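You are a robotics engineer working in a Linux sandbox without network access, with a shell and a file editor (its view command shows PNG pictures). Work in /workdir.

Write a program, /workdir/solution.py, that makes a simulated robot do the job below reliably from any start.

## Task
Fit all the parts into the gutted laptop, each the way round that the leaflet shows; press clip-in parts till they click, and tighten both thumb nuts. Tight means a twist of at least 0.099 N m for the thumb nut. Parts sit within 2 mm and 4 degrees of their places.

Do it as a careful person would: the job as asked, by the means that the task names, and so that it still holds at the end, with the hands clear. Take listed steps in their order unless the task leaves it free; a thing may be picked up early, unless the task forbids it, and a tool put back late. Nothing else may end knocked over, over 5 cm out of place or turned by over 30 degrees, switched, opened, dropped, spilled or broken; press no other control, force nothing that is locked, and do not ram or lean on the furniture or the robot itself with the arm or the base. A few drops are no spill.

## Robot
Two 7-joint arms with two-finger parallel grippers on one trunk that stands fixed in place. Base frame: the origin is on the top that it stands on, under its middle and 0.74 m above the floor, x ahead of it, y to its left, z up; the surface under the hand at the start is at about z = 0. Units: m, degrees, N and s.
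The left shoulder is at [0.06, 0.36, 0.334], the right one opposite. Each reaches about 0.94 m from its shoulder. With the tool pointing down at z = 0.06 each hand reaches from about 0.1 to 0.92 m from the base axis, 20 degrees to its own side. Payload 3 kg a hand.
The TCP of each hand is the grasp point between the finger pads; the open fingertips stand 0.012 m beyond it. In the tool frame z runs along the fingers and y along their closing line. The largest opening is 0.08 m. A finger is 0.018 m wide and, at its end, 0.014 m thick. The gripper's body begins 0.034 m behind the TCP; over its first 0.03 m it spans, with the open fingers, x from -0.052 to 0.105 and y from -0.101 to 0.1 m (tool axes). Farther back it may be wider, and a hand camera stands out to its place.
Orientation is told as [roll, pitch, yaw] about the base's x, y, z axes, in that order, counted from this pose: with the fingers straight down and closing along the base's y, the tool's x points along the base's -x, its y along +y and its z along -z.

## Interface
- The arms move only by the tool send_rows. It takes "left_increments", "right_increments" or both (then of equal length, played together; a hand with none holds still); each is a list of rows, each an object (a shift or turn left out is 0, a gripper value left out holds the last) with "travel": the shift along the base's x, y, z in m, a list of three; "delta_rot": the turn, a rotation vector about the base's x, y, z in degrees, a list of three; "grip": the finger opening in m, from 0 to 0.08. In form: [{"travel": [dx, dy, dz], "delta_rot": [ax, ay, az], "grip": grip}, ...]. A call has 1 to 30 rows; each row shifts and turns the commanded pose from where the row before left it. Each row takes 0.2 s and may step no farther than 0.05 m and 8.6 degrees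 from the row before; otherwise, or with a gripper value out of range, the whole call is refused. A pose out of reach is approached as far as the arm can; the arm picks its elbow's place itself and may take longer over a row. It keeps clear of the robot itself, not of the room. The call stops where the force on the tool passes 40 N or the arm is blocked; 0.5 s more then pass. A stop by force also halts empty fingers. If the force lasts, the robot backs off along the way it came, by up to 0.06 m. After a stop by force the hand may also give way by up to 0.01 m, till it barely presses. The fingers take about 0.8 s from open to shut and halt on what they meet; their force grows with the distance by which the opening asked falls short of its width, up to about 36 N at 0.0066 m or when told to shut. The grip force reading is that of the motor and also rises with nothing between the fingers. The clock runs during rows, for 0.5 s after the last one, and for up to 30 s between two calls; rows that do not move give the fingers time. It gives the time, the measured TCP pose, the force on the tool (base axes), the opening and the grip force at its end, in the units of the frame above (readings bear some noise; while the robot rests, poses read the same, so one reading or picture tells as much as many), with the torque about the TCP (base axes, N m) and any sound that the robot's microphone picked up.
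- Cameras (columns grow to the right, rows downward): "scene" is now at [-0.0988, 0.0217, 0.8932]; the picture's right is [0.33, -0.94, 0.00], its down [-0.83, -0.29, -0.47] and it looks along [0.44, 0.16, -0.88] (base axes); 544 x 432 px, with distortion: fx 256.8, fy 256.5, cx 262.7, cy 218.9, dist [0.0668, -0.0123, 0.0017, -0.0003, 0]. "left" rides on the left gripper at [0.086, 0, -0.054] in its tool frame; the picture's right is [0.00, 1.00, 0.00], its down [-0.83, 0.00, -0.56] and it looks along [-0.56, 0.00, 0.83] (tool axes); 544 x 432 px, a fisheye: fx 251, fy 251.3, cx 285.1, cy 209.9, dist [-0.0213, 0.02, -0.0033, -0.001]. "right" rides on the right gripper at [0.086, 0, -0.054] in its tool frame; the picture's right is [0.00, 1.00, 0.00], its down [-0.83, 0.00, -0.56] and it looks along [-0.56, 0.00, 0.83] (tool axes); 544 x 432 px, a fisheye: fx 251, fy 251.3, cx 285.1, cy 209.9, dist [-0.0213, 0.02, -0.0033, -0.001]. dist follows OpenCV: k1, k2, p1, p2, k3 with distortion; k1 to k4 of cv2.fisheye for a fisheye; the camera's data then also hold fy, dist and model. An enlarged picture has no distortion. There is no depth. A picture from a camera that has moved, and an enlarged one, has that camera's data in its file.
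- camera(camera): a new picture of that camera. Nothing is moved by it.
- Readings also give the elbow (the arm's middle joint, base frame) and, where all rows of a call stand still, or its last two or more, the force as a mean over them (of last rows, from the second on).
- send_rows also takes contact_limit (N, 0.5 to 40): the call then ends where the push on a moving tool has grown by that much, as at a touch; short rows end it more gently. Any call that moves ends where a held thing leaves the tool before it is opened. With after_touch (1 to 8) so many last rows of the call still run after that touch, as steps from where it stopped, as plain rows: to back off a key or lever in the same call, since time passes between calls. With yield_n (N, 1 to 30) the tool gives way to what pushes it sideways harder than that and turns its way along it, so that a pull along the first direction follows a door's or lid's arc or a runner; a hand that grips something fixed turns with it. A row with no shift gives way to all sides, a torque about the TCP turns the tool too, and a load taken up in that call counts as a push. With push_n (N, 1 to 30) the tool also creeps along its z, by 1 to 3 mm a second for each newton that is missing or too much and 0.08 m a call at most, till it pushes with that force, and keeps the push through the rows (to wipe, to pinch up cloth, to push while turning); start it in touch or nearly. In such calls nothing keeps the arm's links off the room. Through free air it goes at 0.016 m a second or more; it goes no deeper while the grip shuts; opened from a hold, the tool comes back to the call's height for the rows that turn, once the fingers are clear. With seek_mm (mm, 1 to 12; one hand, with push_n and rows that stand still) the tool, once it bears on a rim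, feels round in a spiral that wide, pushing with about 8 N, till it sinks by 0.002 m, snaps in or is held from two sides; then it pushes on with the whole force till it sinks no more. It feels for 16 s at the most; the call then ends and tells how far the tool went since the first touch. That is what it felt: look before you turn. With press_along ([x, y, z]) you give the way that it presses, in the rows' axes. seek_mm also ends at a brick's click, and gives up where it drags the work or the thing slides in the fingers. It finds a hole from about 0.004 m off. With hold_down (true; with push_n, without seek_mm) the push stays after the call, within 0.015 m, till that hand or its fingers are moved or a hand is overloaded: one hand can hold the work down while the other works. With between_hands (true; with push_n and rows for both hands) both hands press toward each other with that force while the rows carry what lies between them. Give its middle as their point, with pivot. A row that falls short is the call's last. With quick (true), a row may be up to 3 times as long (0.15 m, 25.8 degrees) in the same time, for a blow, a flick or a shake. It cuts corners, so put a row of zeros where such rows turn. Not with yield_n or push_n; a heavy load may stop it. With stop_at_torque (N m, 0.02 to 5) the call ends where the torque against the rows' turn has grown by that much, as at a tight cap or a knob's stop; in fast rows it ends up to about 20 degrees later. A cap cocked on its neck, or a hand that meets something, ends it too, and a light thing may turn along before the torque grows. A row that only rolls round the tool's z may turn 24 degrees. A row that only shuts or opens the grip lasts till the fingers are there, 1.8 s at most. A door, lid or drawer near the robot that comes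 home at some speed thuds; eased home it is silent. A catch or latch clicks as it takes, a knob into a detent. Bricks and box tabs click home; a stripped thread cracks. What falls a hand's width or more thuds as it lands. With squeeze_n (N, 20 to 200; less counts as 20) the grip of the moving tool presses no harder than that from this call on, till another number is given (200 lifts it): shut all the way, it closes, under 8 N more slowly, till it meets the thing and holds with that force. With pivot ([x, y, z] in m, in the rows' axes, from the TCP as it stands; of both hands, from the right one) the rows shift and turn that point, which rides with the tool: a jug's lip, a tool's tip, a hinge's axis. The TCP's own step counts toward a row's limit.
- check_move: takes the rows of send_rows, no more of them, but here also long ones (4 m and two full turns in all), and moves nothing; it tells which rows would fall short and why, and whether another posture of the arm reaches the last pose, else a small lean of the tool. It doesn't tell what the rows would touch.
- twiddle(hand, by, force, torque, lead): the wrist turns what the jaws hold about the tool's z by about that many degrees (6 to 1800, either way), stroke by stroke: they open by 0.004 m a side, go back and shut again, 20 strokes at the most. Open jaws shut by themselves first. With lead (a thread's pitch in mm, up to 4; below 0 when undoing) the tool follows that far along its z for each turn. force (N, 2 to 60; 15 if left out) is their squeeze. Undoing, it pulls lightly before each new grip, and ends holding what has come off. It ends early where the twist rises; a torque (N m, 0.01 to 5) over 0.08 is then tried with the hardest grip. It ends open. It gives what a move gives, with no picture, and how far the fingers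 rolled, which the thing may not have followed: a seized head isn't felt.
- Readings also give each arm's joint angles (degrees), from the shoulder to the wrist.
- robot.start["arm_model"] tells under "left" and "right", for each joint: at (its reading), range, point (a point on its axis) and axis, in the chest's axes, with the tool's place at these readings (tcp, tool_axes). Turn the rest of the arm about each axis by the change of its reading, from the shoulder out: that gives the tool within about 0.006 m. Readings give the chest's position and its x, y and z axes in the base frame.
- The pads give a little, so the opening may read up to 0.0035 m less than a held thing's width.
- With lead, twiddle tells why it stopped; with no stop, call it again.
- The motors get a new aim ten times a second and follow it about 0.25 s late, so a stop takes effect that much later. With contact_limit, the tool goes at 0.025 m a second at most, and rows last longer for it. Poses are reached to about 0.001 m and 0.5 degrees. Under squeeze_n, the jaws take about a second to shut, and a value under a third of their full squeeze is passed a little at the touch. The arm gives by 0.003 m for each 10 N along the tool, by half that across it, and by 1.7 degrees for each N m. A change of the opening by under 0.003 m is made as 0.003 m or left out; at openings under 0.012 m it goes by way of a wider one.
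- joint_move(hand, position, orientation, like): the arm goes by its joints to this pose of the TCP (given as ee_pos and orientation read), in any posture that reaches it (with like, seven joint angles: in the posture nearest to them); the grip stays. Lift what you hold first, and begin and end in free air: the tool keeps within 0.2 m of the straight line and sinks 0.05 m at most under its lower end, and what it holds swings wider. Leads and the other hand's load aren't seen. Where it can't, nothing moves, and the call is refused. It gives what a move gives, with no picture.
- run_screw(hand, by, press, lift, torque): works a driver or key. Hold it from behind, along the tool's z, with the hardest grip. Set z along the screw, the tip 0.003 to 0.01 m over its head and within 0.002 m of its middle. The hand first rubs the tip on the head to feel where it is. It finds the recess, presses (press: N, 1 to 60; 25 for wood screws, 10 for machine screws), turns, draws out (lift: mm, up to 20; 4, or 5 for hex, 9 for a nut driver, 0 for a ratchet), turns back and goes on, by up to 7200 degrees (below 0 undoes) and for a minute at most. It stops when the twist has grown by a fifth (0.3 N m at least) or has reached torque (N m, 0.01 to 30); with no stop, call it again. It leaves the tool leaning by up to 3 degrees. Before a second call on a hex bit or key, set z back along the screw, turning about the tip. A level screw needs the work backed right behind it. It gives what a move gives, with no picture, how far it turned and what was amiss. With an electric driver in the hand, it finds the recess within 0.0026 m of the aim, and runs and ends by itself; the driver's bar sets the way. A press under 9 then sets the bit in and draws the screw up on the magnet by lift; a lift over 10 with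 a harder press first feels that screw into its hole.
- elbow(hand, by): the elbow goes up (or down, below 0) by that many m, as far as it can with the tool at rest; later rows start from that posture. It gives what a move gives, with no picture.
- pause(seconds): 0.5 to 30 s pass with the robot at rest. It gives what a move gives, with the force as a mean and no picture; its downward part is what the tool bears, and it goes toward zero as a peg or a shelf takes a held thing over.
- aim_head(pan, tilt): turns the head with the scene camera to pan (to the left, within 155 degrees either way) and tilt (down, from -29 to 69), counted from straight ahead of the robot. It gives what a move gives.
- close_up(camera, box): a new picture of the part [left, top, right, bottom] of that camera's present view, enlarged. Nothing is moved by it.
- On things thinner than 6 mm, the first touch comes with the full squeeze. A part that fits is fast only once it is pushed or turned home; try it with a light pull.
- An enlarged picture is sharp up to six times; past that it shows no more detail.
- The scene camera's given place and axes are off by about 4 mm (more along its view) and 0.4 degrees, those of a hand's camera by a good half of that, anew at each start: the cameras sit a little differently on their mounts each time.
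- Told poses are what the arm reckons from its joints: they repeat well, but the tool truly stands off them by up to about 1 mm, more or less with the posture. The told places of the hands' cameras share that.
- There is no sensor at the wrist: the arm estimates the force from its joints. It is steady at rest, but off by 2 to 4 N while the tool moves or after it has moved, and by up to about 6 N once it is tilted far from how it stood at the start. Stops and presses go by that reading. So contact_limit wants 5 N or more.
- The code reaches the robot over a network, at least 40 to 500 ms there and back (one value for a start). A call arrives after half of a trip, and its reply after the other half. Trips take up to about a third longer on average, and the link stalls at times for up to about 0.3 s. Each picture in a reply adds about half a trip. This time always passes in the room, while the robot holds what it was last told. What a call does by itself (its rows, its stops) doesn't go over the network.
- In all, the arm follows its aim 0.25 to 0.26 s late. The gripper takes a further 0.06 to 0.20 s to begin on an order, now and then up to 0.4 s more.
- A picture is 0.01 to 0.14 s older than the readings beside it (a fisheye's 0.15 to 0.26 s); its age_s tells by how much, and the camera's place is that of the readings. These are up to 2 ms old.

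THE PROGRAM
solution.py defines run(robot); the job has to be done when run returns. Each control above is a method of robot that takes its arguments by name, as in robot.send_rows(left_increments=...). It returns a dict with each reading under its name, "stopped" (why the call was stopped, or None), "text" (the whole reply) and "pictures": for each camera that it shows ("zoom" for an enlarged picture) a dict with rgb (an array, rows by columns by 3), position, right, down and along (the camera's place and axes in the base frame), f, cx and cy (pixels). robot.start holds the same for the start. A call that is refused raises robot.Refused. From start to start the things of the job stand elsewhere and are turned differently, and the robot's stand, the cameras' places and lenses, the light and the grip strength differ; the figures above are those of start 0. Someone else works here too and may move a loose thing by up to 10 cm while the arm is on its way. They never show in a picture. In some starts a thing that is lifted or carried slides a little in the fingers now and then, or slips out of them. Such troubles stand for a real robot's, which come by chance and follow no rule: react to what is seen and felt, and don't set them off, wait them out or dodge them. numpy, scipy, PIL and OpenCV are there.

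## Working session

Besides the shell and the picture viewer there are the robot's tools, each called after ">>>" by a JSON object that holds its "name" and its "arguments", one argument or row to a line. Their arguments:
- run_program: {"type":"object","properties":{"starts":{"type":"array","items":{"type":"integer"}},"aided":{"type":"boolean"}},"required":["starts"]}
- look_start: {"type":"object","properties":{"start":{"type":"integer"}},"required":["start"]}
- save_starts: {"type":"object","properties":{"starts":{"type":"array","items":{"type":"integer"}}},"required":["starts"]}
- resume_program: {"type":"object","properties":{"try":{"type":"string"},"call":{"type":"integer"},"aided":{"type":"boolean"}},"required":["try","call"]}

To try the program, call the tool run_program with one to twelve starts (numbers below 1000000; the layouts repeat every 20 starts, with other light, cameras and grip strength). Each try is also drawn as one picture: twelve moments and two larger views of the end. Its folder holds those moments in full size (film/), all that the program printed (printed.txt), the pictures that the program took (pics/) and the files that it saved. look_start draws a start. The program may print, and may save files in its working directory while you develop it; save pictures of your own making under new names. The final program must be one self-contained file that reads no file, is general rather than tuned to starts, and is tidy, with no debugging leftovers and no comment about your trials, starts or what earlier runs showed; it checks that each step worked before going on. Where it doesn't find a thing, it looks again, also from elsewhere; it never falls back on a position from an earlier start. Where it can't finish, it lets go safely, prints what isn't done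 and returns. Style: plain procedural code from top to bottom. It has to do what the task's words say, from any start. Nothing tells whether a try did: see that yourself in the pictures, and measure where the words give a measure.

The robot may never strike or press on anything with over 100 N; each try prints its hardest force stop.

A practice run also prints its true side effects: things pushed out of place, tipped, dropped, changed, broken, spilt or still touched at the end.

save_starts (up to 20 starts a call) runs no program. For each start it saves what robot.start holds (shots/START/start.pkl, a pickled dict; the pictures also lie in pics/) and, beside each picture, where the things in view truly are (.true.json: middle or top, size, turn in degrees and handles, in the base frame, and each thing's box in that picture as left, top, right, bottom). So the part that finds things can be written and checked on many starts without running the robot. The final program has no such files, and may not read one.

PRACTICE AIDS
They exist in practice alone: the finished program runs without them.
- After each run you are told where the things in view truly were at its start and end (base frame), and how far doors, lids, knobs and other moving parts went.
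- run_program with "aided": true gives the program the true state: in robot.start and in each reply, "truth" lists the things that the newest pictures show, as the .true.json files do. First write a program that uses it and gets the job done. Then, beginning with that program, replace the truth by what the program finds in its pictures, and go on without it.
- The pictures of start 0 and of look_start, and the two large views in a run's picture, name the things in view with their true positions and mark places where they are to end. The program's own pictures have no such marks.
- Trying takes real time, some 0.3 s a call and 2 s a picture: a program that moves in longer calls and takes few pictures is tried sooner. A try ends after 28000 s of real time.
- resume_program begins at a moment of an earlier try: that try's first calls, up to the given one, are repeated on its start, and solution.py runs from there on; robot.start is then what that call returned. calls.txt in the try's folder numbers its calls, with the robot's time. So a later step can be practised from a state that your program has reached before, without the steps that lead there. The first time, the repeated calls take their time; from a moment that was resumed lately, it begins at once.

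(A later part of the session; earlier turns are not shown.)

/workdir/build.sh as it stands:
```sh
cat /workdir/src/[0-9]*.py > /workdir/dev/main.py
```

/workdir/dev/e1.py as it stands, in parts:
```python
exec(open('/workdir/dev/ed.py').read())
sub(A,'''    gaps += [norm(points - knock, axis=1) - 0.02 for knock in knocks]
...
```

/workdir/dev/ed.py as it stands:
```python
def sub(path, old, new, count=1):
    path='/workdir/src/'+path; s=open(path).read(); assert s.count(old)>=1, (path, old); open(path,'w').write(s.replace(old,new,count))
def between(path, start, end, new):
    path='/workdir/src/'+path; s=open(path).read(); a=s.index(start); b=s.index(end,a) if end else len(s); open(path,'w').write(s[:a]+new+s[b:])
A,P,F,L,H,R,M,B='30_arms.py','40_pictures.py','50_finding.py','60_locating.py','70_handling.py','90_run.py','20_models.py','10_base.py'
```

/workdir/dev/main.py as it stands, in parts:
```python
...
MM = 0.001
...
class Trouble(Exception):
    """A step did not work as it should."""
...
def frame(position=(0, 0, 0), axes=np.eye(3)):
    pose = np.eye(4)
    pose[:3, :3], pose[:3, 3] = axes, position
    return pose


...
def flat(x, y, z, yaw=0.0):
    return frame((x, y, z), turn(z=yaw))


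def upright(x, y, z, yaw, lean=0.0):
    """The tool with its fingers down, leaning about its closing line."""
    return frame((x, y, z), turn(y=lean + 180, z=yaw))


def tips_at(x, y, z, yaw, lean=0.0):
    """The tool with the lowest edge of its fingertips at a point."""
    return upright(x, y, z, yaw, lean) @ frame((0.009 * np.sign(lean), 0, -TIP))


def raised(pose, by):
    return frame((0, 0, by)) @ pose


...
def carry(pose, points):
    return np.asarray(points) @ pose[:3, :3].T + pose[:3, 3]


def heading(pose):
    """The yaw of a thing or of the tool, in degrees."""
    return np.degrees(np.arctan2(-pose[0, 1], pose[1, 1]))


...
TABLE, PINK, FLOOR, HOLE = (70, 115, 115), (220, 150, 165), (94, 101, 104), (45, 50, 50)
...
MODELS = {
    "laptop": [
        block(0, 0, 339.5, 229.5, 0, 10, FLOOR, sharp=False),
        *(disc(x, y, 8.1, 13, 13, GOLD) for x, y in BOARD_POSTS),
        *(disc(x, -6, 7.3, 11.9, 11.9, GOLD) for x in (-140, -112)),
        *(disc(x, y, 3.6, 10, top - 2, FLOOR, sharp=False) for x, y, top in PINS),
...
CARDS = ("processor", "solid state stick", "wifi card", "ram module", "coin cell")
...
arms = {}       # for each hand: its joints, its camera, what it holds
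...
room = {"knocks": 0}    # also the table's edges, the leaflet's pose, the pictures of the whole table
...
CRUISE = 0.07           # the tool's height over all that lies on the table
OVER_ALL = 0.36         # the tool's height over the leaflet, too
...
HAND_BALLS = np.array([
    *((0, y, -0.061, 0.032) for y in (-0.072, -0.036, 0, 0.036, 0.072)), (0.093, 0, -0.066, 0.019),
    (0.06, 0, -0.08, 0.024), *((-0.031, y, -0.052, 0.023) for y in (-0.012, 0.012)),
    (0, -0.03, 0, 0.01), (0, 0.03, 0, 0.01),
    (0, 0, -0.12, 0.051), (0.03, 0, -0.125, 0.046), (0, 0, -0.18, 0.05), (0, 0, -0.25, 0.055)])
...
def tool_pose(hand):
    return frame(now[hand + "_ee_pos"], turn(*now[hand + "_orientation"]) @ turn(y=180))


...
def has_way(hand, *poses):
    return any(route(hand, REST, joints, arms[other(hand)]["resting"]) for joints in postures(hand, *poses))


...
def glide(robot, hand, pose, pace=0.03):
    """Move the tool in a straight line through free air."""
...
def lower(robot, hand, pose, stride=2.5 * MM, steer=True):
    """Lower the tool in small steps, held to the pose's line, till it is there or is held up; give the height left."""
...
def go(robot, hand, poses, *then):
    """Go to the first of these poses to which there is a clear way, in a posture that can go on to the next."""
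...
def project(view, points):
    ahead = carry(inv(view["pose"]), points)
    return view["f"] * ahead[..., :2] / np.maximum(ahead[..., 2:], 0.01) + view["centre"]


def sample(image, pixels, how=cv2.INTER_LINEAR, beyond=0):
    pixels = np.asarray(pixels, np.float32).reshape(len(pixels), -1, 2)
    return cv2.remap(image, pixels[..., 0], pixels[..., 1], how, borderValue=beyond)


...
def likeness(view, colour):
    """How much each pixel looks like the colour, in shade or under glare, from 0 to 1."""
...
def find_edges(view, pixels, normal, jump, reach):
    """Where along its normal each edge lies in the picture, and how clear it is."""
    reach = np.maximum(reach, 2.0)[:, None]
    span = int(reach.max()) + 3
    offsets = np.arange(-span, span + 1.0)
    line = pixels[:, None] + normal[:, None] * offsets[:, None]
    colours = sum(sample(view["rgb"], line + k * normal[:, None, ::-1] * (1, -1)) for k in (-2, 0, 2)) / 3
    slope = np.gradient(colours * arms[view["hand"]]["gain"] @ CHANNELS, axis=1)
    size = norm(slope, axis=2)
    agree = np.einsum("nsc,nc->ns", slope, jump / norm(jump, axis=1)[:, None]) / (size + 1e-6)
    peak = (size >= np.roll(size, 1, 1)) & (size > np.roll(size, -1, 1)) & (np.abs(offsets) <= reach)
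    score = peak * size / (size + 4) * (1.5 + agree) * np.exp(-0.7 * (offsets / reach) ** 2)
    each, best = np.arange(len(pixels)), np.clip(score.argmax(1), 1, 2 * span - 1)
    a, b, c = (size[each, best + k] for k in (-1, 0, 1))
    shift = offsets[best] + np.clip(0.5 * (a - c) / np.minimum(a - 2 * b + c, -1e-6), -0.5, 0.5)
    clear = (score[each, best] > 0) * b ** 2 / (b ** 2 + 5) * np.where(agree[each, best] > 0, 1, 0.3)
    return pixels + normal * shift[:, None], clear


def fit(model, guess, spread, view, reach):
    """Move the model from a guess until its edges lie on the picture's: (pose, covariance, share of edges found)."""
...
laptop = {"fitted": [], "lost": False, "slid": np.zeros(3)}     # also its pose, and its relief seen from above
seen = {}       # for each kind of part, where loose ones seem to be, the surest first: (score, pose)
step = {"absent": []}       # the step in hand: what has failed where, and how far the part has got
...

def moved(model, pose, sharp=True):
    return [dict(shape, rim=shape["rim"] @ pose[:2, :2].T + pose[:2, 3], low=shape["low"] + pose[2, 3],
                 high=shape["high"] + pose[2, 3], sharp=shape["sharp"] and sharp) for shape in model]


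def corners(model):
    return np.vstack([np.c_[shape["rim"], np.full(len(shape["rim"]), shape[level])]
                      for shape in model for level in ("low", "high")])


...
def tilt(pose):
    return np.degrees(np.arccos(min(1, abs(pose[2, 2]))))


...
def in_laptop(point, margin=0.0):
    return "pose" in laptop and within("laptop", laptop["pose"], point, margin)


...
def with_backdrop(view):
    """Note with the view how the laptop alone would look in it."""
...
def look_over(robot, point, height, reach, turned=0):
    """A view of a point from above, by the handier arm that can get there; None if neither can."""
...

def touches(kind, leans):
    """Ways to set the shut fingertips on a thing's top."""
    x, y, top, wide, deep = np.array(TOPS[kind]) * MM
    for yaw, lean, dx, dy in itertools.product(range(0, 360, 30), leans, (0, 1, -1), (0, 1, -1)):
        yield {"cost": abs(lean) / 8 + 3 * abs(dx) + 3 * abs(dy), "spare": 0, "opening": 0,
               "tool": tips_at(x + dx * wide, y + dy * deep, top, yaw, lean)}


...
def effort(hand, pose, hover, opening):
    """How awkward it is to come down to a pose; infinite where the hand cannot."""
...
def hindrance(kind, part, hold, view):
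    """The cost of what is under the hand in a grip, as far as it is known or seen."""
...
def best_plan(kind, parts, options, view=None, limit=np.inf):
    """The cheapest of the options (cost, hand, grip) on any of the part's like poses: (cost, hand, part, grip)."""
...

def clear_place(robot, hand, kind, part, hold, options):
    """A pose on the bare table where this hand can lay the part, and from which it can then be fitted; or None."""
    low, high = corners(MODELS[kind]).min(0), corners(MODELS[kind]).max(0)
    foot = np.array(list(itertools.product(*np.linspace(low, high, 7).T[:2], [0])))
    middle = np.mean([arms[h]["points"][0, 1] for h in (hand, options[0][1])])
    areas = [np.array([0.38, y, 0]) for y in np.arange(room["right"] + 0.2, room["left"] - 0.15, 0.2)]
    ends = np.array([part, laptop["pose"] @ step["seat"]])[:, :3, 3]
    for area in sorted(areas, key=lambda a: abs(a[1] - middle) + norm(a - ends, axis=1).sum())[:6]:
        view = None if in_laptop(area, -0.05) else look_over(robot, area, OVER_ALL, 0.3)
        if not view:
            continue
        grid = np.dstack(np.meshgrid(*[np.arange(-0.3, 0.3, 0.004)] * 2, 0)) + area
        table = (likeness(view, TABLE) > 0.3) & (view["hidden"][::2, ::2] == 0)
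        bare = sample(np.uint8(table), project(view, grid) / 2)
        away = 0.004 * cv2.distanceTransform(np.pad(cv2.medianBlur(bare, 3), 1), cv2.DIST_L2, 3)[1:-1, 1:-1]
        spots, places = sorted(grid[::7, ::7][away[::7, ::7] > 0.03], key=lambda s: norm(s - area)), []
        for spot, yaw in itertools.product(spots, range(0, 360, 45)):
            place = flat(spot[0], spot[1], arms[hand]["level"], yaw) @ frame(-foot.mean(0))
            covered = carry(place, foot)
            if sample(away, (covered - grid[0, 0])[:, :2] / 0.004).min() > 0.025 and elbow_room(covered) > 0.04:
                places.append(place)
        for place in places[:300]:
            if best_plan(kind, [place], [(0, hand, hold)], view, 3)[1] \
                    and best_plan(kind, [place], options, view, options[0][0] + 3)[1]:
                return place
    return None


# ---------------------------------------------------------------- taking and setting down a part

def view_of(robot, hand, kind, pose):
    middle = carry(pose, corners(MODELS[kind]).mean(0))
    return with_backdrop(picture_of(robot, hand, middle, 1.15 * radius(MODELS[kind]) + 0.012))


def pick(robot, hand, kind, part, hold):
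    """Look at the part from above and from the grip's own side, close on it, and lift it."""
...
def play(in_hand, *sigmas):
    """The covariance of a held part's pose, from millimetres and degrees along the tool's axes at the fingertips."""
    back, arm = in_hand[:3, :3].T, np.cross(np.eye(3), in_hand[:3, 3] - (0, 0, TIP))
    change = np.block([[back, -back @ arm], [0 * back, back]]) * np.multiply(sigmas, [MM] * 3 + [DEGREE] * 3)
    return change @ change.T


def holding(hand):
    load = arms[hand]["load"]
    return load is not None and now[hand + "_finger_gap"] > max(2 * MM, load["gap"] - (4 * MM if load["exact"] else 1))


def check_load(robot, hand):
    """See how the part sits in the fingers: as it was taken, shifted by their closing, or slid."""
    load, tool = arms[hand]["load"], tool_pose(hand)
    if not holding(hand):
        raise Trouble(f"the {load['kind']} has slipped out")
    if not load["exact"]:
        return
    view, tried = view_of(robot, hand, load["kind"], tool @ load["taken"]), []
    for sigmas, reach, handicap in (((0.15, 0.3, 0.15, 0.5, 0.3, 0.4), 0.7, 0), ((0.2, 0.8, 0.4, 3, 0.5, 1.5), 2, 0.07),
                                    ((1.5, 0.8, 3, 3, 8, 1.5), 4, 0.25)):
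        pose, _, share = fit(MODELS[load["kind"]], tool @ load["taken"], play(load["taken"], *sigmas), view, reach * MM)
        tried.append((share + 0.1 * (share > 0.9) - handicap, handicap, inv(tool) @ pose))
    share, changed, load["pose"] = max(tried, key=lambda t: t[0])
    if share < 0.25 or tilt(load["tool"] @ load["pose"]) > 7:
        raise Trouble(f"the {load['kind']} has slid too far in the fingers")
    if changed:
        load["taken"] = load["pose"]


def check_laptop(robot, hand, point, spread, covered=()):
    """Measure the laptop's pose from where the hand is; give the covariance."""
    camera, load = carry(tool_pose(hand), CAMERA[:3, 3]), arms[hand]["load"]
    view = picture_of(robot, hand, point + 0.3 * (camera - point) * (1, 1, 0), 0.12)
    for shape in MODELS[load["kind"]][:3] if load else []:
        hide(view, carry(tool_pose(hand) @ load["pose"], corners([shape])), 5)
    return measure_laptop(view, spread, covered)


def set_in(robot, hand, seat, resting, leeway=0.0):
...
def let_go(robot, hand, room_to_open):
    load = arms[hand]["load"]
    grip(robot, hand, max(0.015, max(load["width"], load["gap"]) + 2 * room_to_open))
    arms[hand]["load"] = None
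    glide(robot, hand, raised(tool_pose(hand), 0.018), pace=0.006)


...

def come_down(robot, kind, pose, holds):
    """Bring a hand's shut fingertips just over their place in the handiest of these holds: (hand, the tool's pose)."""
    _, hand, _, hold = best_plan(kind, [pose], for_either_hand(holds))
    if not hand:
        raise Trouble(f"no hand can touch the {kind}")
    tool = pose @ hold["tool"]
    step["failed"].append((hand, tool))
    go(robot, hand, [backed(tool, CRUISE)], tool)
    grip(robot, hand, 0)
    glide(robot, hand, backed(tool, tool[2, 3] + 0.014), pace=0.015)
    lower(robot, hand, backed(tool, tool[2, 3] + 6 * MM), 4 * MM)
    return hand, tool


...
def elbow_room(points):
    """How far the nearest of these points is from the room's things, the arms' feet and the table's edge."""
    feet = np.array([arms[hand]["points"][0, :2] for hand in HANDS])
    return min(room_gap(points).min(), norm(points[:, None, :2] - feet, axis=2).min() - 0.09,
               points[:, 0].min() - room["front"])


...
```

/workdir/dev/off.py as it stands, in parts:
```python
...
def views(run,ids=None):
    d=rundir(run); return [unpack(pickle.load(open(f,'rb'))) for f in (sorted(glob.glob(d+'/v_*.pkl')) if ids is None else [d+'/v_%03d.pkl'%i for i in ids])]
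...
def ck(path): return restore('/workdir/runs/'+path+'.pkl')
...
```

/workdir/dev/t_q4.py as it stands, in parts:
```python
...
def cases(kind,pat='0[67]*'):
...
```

View /workdir/o1.png

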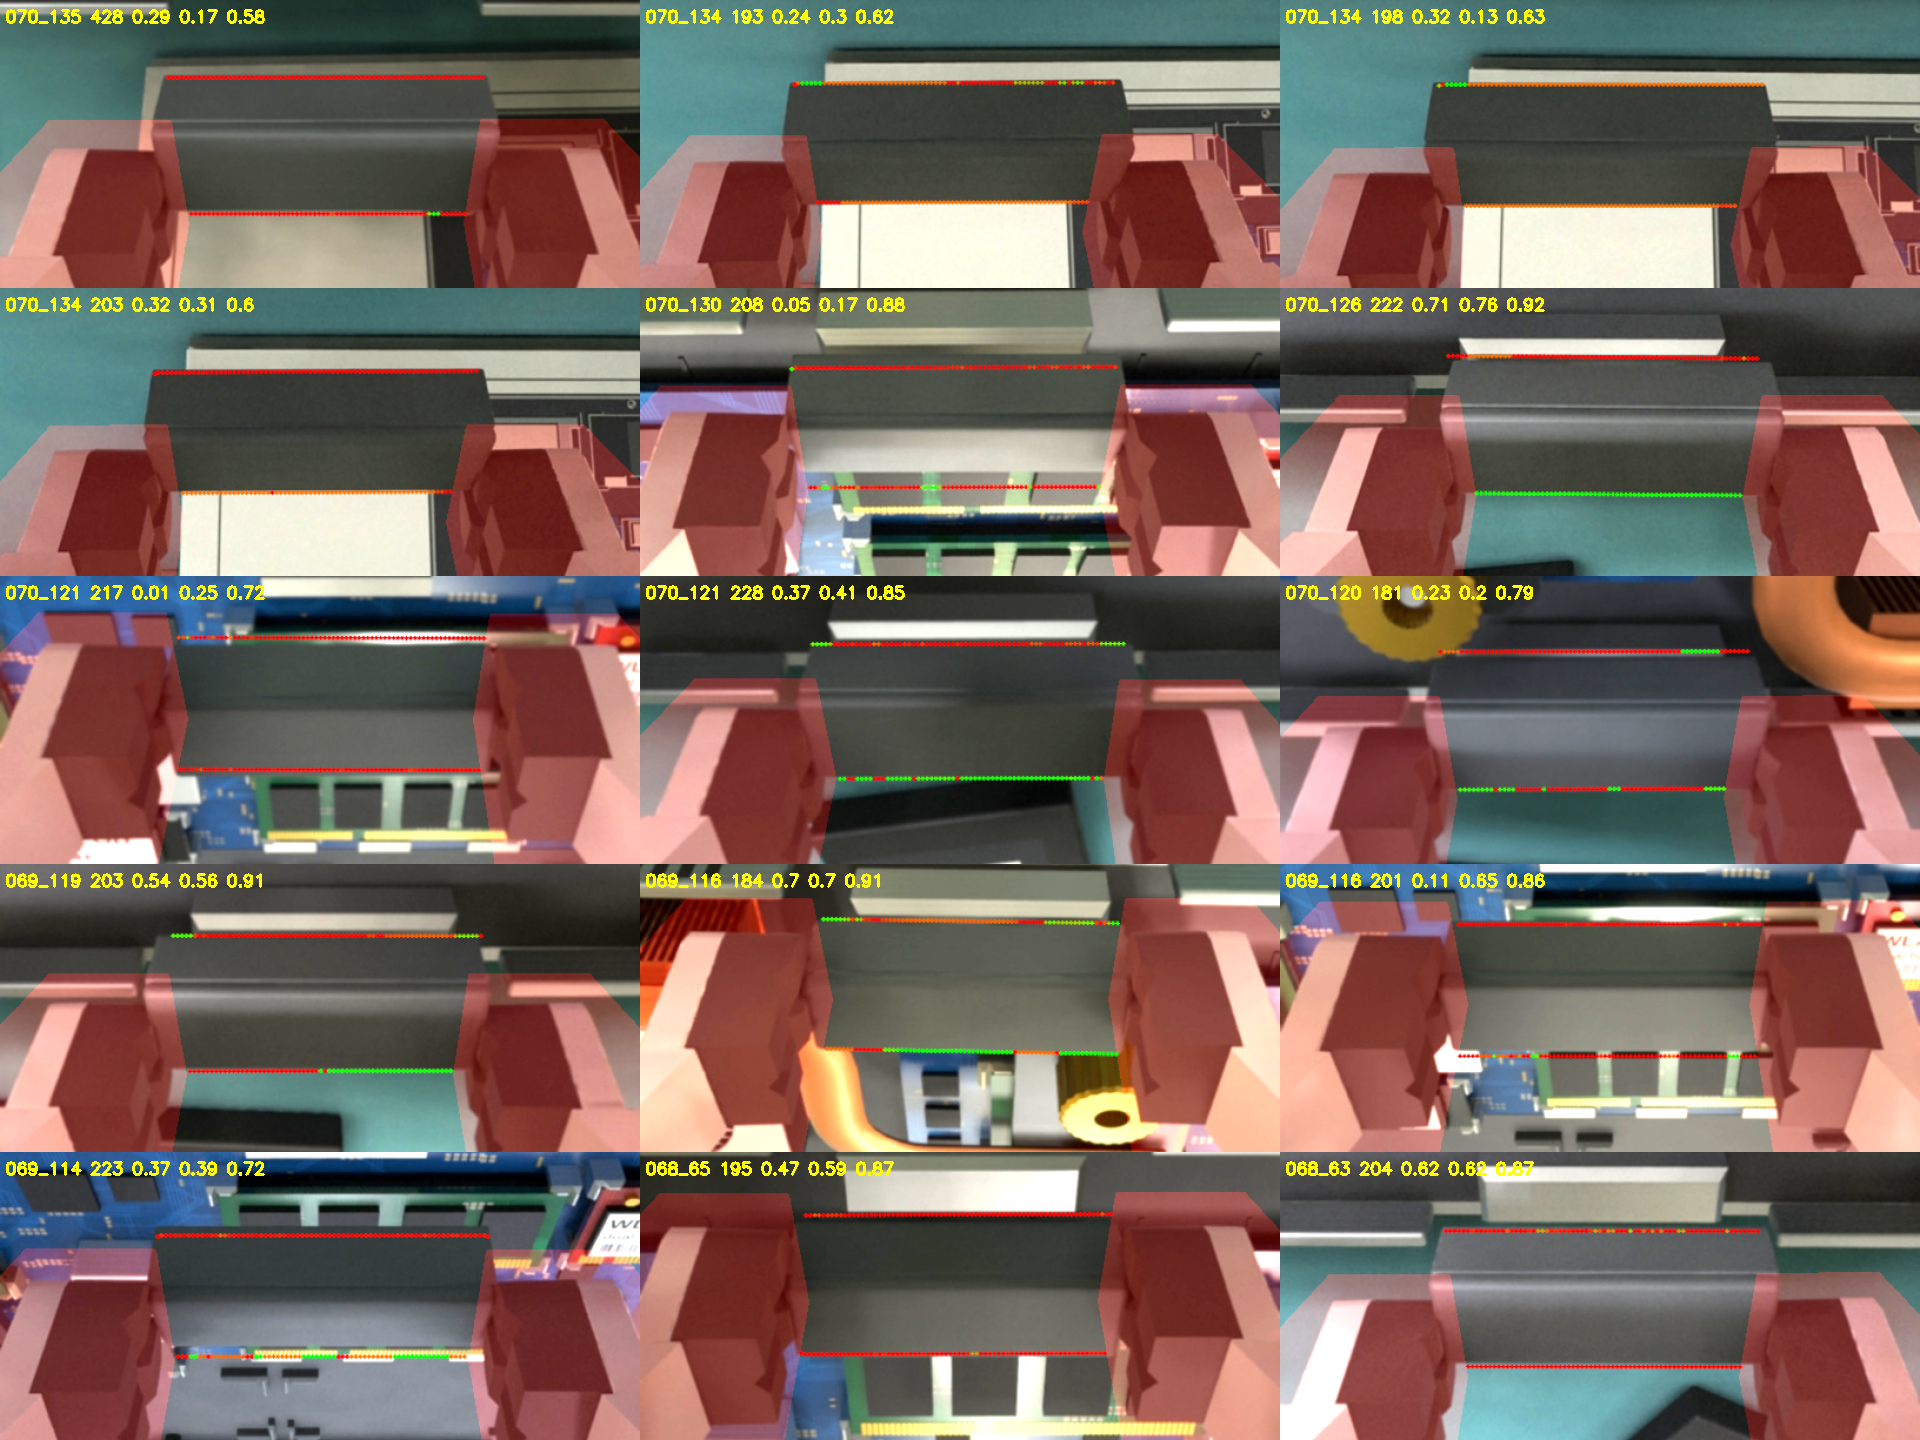

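```bash
cd /workdir; cp -r src src_070; cat > /tmp/e3.py <<'EOF'
exec(open('/workdir/dev/ed.py').read())
between(H,'def check_load(robot, hand):','def check_laptop','''def check_load(robot, hand):
    """See how the part sits in the fingers; believe in a change only if it also shows against another background."""
    load, firm = arms[hand]["load"], ((0.15, 0.3, 0.15, 0.5, 0.3, 0.4), 0.7)
    shifted, slid = ((0.2, 0.8, 0.4, 3, 0.5, 1.5), 2), ((1.5, 0.8, 3, 3, 8, 1.5), 4)

    def best_of(*guesses):
        tool, tried = tool_pose(hand), []
        view = dict(view_of(robot, hand, load["kind"], tool @ load["taken"]), contrary=0.8)
        for in_hand, (sigmas, reach), handicap in guesses:
            pose, _, share = fit(MODELS[load["kind"]], tool @ in_hand, play(in_hand, *sigmas), view, reach * MM)
            tried.append((share + 0.1 * (share > 0.9) - handicap, handicap, inv(tool) @ pose))
        return max(tried, key=lambda t: t[0])

    if not holding(hand):
        raise Trouble(f"the {load['kind']} has slipped out")
    if not load["exact"]:
        return
    taken = load["taken"]
    share, changed, load["pose"] = best_of((taken, firm, 0), (taken, shifted, 0.07), (taken, slid, 0.25))
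    if changed:
        glide(robot, hand, raised(tool_pose(hand), 0.012), pace=0.006)
        share, _, load["pose"] = best_of((taken, firm, 0), (load["pose"], firm, 0.05))
        load["taken"] = load["pose"]
    if share < 0.25 or tilt(load["tool"] @ load["pose"]) > 7:
        raise Trouble(f"the {load['kind']} has slid too far in the fingers")


''')
sub(F,'np.where(agree[each, best] > 0, 1, 0.3)','np.where(agree[each, best] > 0, 1, view.get("contrary", 0.3))')
sub(F,'''    clear = (score[each, best] > 0) * b ** 2 / (b ** 2 + 5) * np.where(agree[each, best] > 0, 1, view.get("contrary", 0.3))
    return pixels + normal * shift[:, None], clear
''','''    clear = (score[each, best] > 0) * b ** 2 / (b ** 2 + 5)
    return pixels + normal * shift[:, None], clear * np.where(agree[each, best] > 0, 1, view.get("contrary", 0.3))
''')
EOF
python /tmp/e3.py && sh build.sh && python dev/unused.py
cat > dev/t_q5.py <<'EOF'
from t_q4 import *
import collections
firm=((0.15, 0.3, 0.15, 0.5, 0.3, 0.4), 0.7); shifted, slid = ((0.2, 0.8, 0.4, 3, 0.5, 1.5), 2), ((1.5, 0.8, 3, 3, 8, 1.5), 4)
for kind in sys.argv[1:]:
    c=collections.Counter(); last=None; low=[]
    for run,n,trip,said in cases(kind,'070'):
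        if last!=(run,n): ck(run+'/ck_done%d'%(n-1)); last=(run,n)
        v=views(run,[trip[0][2]])[0]; v['maps']={}; with_backdrop(v); r=[]
        for con in (0.3,0.8):
            v['contrary']=con; ih=inv(v['tool'])@trip[0][0]
            s=[fit(MODELS[kind],trip[0][0],play(ih,*sg),v,re_*MM)[2] for sg,re_ in (firm,shifted,slid)]
            r.append(int(np.argmax([x+0.1*(x>0.9)-h for x,h in zip(s,(0,.07,.25))])))
        c[tuple(r)]+=1; low.append(s[0])
    print(kind,sorted(c.items()),np.percentile(low,[0,2,10,50]).round(2))
EOF
cd dev; timeout 560 python t_q5.py "hinge cover" "coin cell" "charging jack" "wifi card" "thumb nut"
```

```text
unused global run
long [] 1912 lines
hinge cover [((0, 0), 91), ((0, 1), 3), ((0, 2), 1), ((1, 0), 2), ((1, 1), 17), ((2, 0), 8), ((2, 1), 2), ((2, 2), 7)] [0.03 0.06 0.19 0.87]
coin cell [((0, 0), 25), ((1, 0), 1), ((1, 1), 20), ((1, 2), 1), ((2, 0), 3)] [0.17 0.18 0.45 0.74]
charging jack [((0, 0), 42), ((1, 1), 7)] [0.11 0.12 0.47 0.98]
wifi card [((0, 0), 33), ((1, 0), 1), ((1, 1), 10)] [0.26 0.31 0.41 0.95]
thumb nut [((0, 0), 91), ((1, 0), 1), ((1, 1), 5)] [0.25 0.35 0.88 0.93]
```

```bash
cd /workdir; cat > /tmp/e4.py <<'EOF'
exec(open('/workdir/dev/ed.py').read())
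sub(H,'''def touches(kind, leans):''','''def rolling_grips(kind):
    """Ways to take a part leaning far one way, so as to turn it over by leaning the other way."""
    size = 2 * MODELS[kind][0]["rim"].max(0)
    for yaw, lean in itertools.product(range(0, 360, 90), (-33, -24)):
        width = size[int(yaw % 180 == 0)]
        if width < 0.06 and (proper(kind) in CARDS or yaw % 180):
            yield {"cost": (lean + 33) / 3, "exact": False, "spare": 2 * MM, "width": width, "opening": width + 0.012,
                   "tool": flat(0, 0, 0, yaw) @ tips_at(-3 * MM, 0, -0.5 * MM, 0, lean)}


def touches(kind, leans):''')
between(H,'def clear_place(','''

# ---------------------------------------------------------------- taking''','''def clear_places(robot, hand, kind, part):
    """Poses in which the part would lie well apart on the bare table, the nearest first, each with a view of it."""
    low, high = corners(MODELS[kind]).min(0), corners(MODELS[kind]).max(0)
    foot = np.array(list(itertools.product(*np.linspace(low, high, 7).T[:2], [0])))
    areas = [np.array([0.38, y, 0]) for y in np.arange(room["right"] + 0.2, room["left"] - 0.15, 0.2)]
    ends, own = np.array([part, laptop["pose"] @ step["seat"]])[:, :3, 3], arms[hand]["points"][0, 1]
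    for area in sorted(areas, key=lambda a: abs(a[1] - own) + norm(a - ends, axis=1).sum())[:6]:
        view = None if in_laptop(area, -0.05) else look_over(robot, area, OVER_ALL, 0.3)
        if not view:
            continue
        grid = np.dstack(np.meshgrid(*[np.arange(-0.3, 0.3, 0.004)] * 2, 0)) + area
        table = (likeness(view, TABLE) > 0.3) & (view["hidden"][::2, ::2] == 0)
        bare = sample(np.uint8(table), project(view, grid) / 2)
        away = 0.004 * cv2.distanceTransform(np.pad(cv2.medianBlur(bare, 3), 1), cv2.DIST_L2, 3)[1:-1, 1:-1]
        spots, places = sorted(grid[::7, ::7][away[::7, ::7] > 0.03], key=lambda s: norm(s - area)), []
        for spot, yaw in itertools.product(spots, range(0, 360, 45)):
            place = flat(spot[0], spot[1], arms[hand]["level"], yaw) @ frame(-foot.mean(0))
            covered = carry(place, foot)
            if sample(away, (covered - grid[0, 0])[:, :2] / 0.004).min() > 0.025 and elbow_room(covered) > 0.04:
                places.append((place, view))
        yield from places[:300]


def clear_place(robot, hand, kind, part, hold, options):
    """A clear place where this hand can lay the part, and from which it can be taken in one of the options; or None."""
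    for place, view in clear_places(robot, hand, kind, part):
        if best_plan(kind, [place], [(0, hand, hold)], view, 3)[1] \\
                and best_plan(kind, [place], options, view, options[0][0] + 3)[1]:
            return place
    return None
''')
sub(H,'''def come_down(''','''def roll_over(robot, hand, kind, part, hold):
    """Take a part, lean far the other way over bare table, and let it tip: a card right over, a block by a quarter."""
    yaw, lean = heading(hold["tool"]), 80 if proper(kind) in CARDS else 46
    leaning = tips_at(0, 0, 0, yaw, lean)
    lowest = min(carry(leaning @ inv(hold["tool"]), corners(MODELS[kind]))[:, 2].min(),
                 (carry(leaning, HAND_BALLS[:, :3])[:, 2] - HAND_BALLS[:, 3]).min() - 4 * MM * (lean > 46), 0)
    release = dict(hold, tool=raised(leaning, -lowest))
    for place, view in clear_places(robot, hand, kind, part):
        tool = place @ release["tool"]
        hover, wrist = upright(*tool[:2, 3], CRUISE, heading(tool), 40), carry(tool, HAND_BALLS[:, :3])
        if hindrance(kind, place, release, view) < 1 and not in_laptop(wrist[wrist[:, 2] < 0.12], 0.07).any() \\
                and effort(hand, tool, hover, hold["opening"]) < 2 and has_way(hand, hover, tool) \\
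                and best_plan(kind, [place], [(0, hand, hold)], view, 3)[1]:
            pick(robot, hand, kind, part, hold)
            go(robot, hand, [hover], tool)
            glide(robot, hand, raised(tool, 0.012), pace=0.01)
            lower(robot, hand, tool)
            seen[proper(kind)].insert(0, (1, place))
            step["rolling"] = tool[:3, 1]
            let_go(robot, hand, 3 * MM)
            glide(robot, hand, hover, pace=0.01)
            return
    raise Trouble(f"there is no room to turn the {kind} over")


def come_down(''')
sub(L,'''def moved(model''','''def proper(kind):
    """The part's own name, however it lies."""
    return kind.split(" on its ")[0]


def moved(model''')
EOF
python /tmp/e4.py && sh build.sh && python dev/unused.py; cat dev/state.py; grep -n "CHECKPOINT ready" runs/070_start*/log.txt
```

```text
unused global rolling_grips
unused global roll_over
unused global run
long [] 1956 lines
import pickle, numpy as np, main as m
BARE=list(m.MODELS['laptop'])
def restore(path):
    r,a,n,l,c=pickle.load(open(path,'rb')); m.seen.clear(); m.seen.update(r.pop('seen')); m.step.update(r.pop('step',{})); m.step['failed']=[f for f in m.step.get('failed',[]) if isinstance(f,tuple)]; m.step.setdefault('wary',1); m.step.setdefault('absent',[]); m.room.update(r); m.arms.update(a); m.now.update(n)
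    m.laptop.update(slid=np.zeros(3),lost=False); m.laptop.update(l); m.MODELS['laptop']=m.laptop.pop('model'); m.add_to_laptop([]); m.room['views']=[]
    for h in m.HANDS: m.arms[h].setdefault('true',True); m.arms[h]['trail']=[]; m.arms[h].setdefault('ceiling',m.CRUISE); m.arms[h]['resting']=m.balls(h,m.REST)
    return c
runs/070_start120/log.txt:118: 126   290 CHECKPOINT ready call 126
runs/070_start121/log.txt:124: 132   291 CHECKPOINT ready call 132
runs/070_start122/log.txt:116: 124   271 CHECKPOINT ready call 124
runs/070_start124/log.txt:122: 130   301 CHECKPOINT ready call 130
runs/070_start125/log.txt:117: 125   286 CHECKPOINT ready call 125
runs/070_start126/log.txt:122: 130   309 CHECKPOINT ready call 130
runs/070_start128/log.txt:162: 164   323 CHECKPOINT ready call 164
runs/070_start130/log.txt:121: 129   293 CHECKPOINT ready call 129
runs/070_start132/log.txt:123: 131   287 CHECKPOINT ready call 131
runs/070_start133/log.txt:116: 124   291 CHECKPOINT ready call 124
runs/070_start134/log.txt:177: 176   310 CHECKPOINT ready call 176
runs/070_start135/log.txt:113: 121   309 CHECKPOINT ready call 121
```

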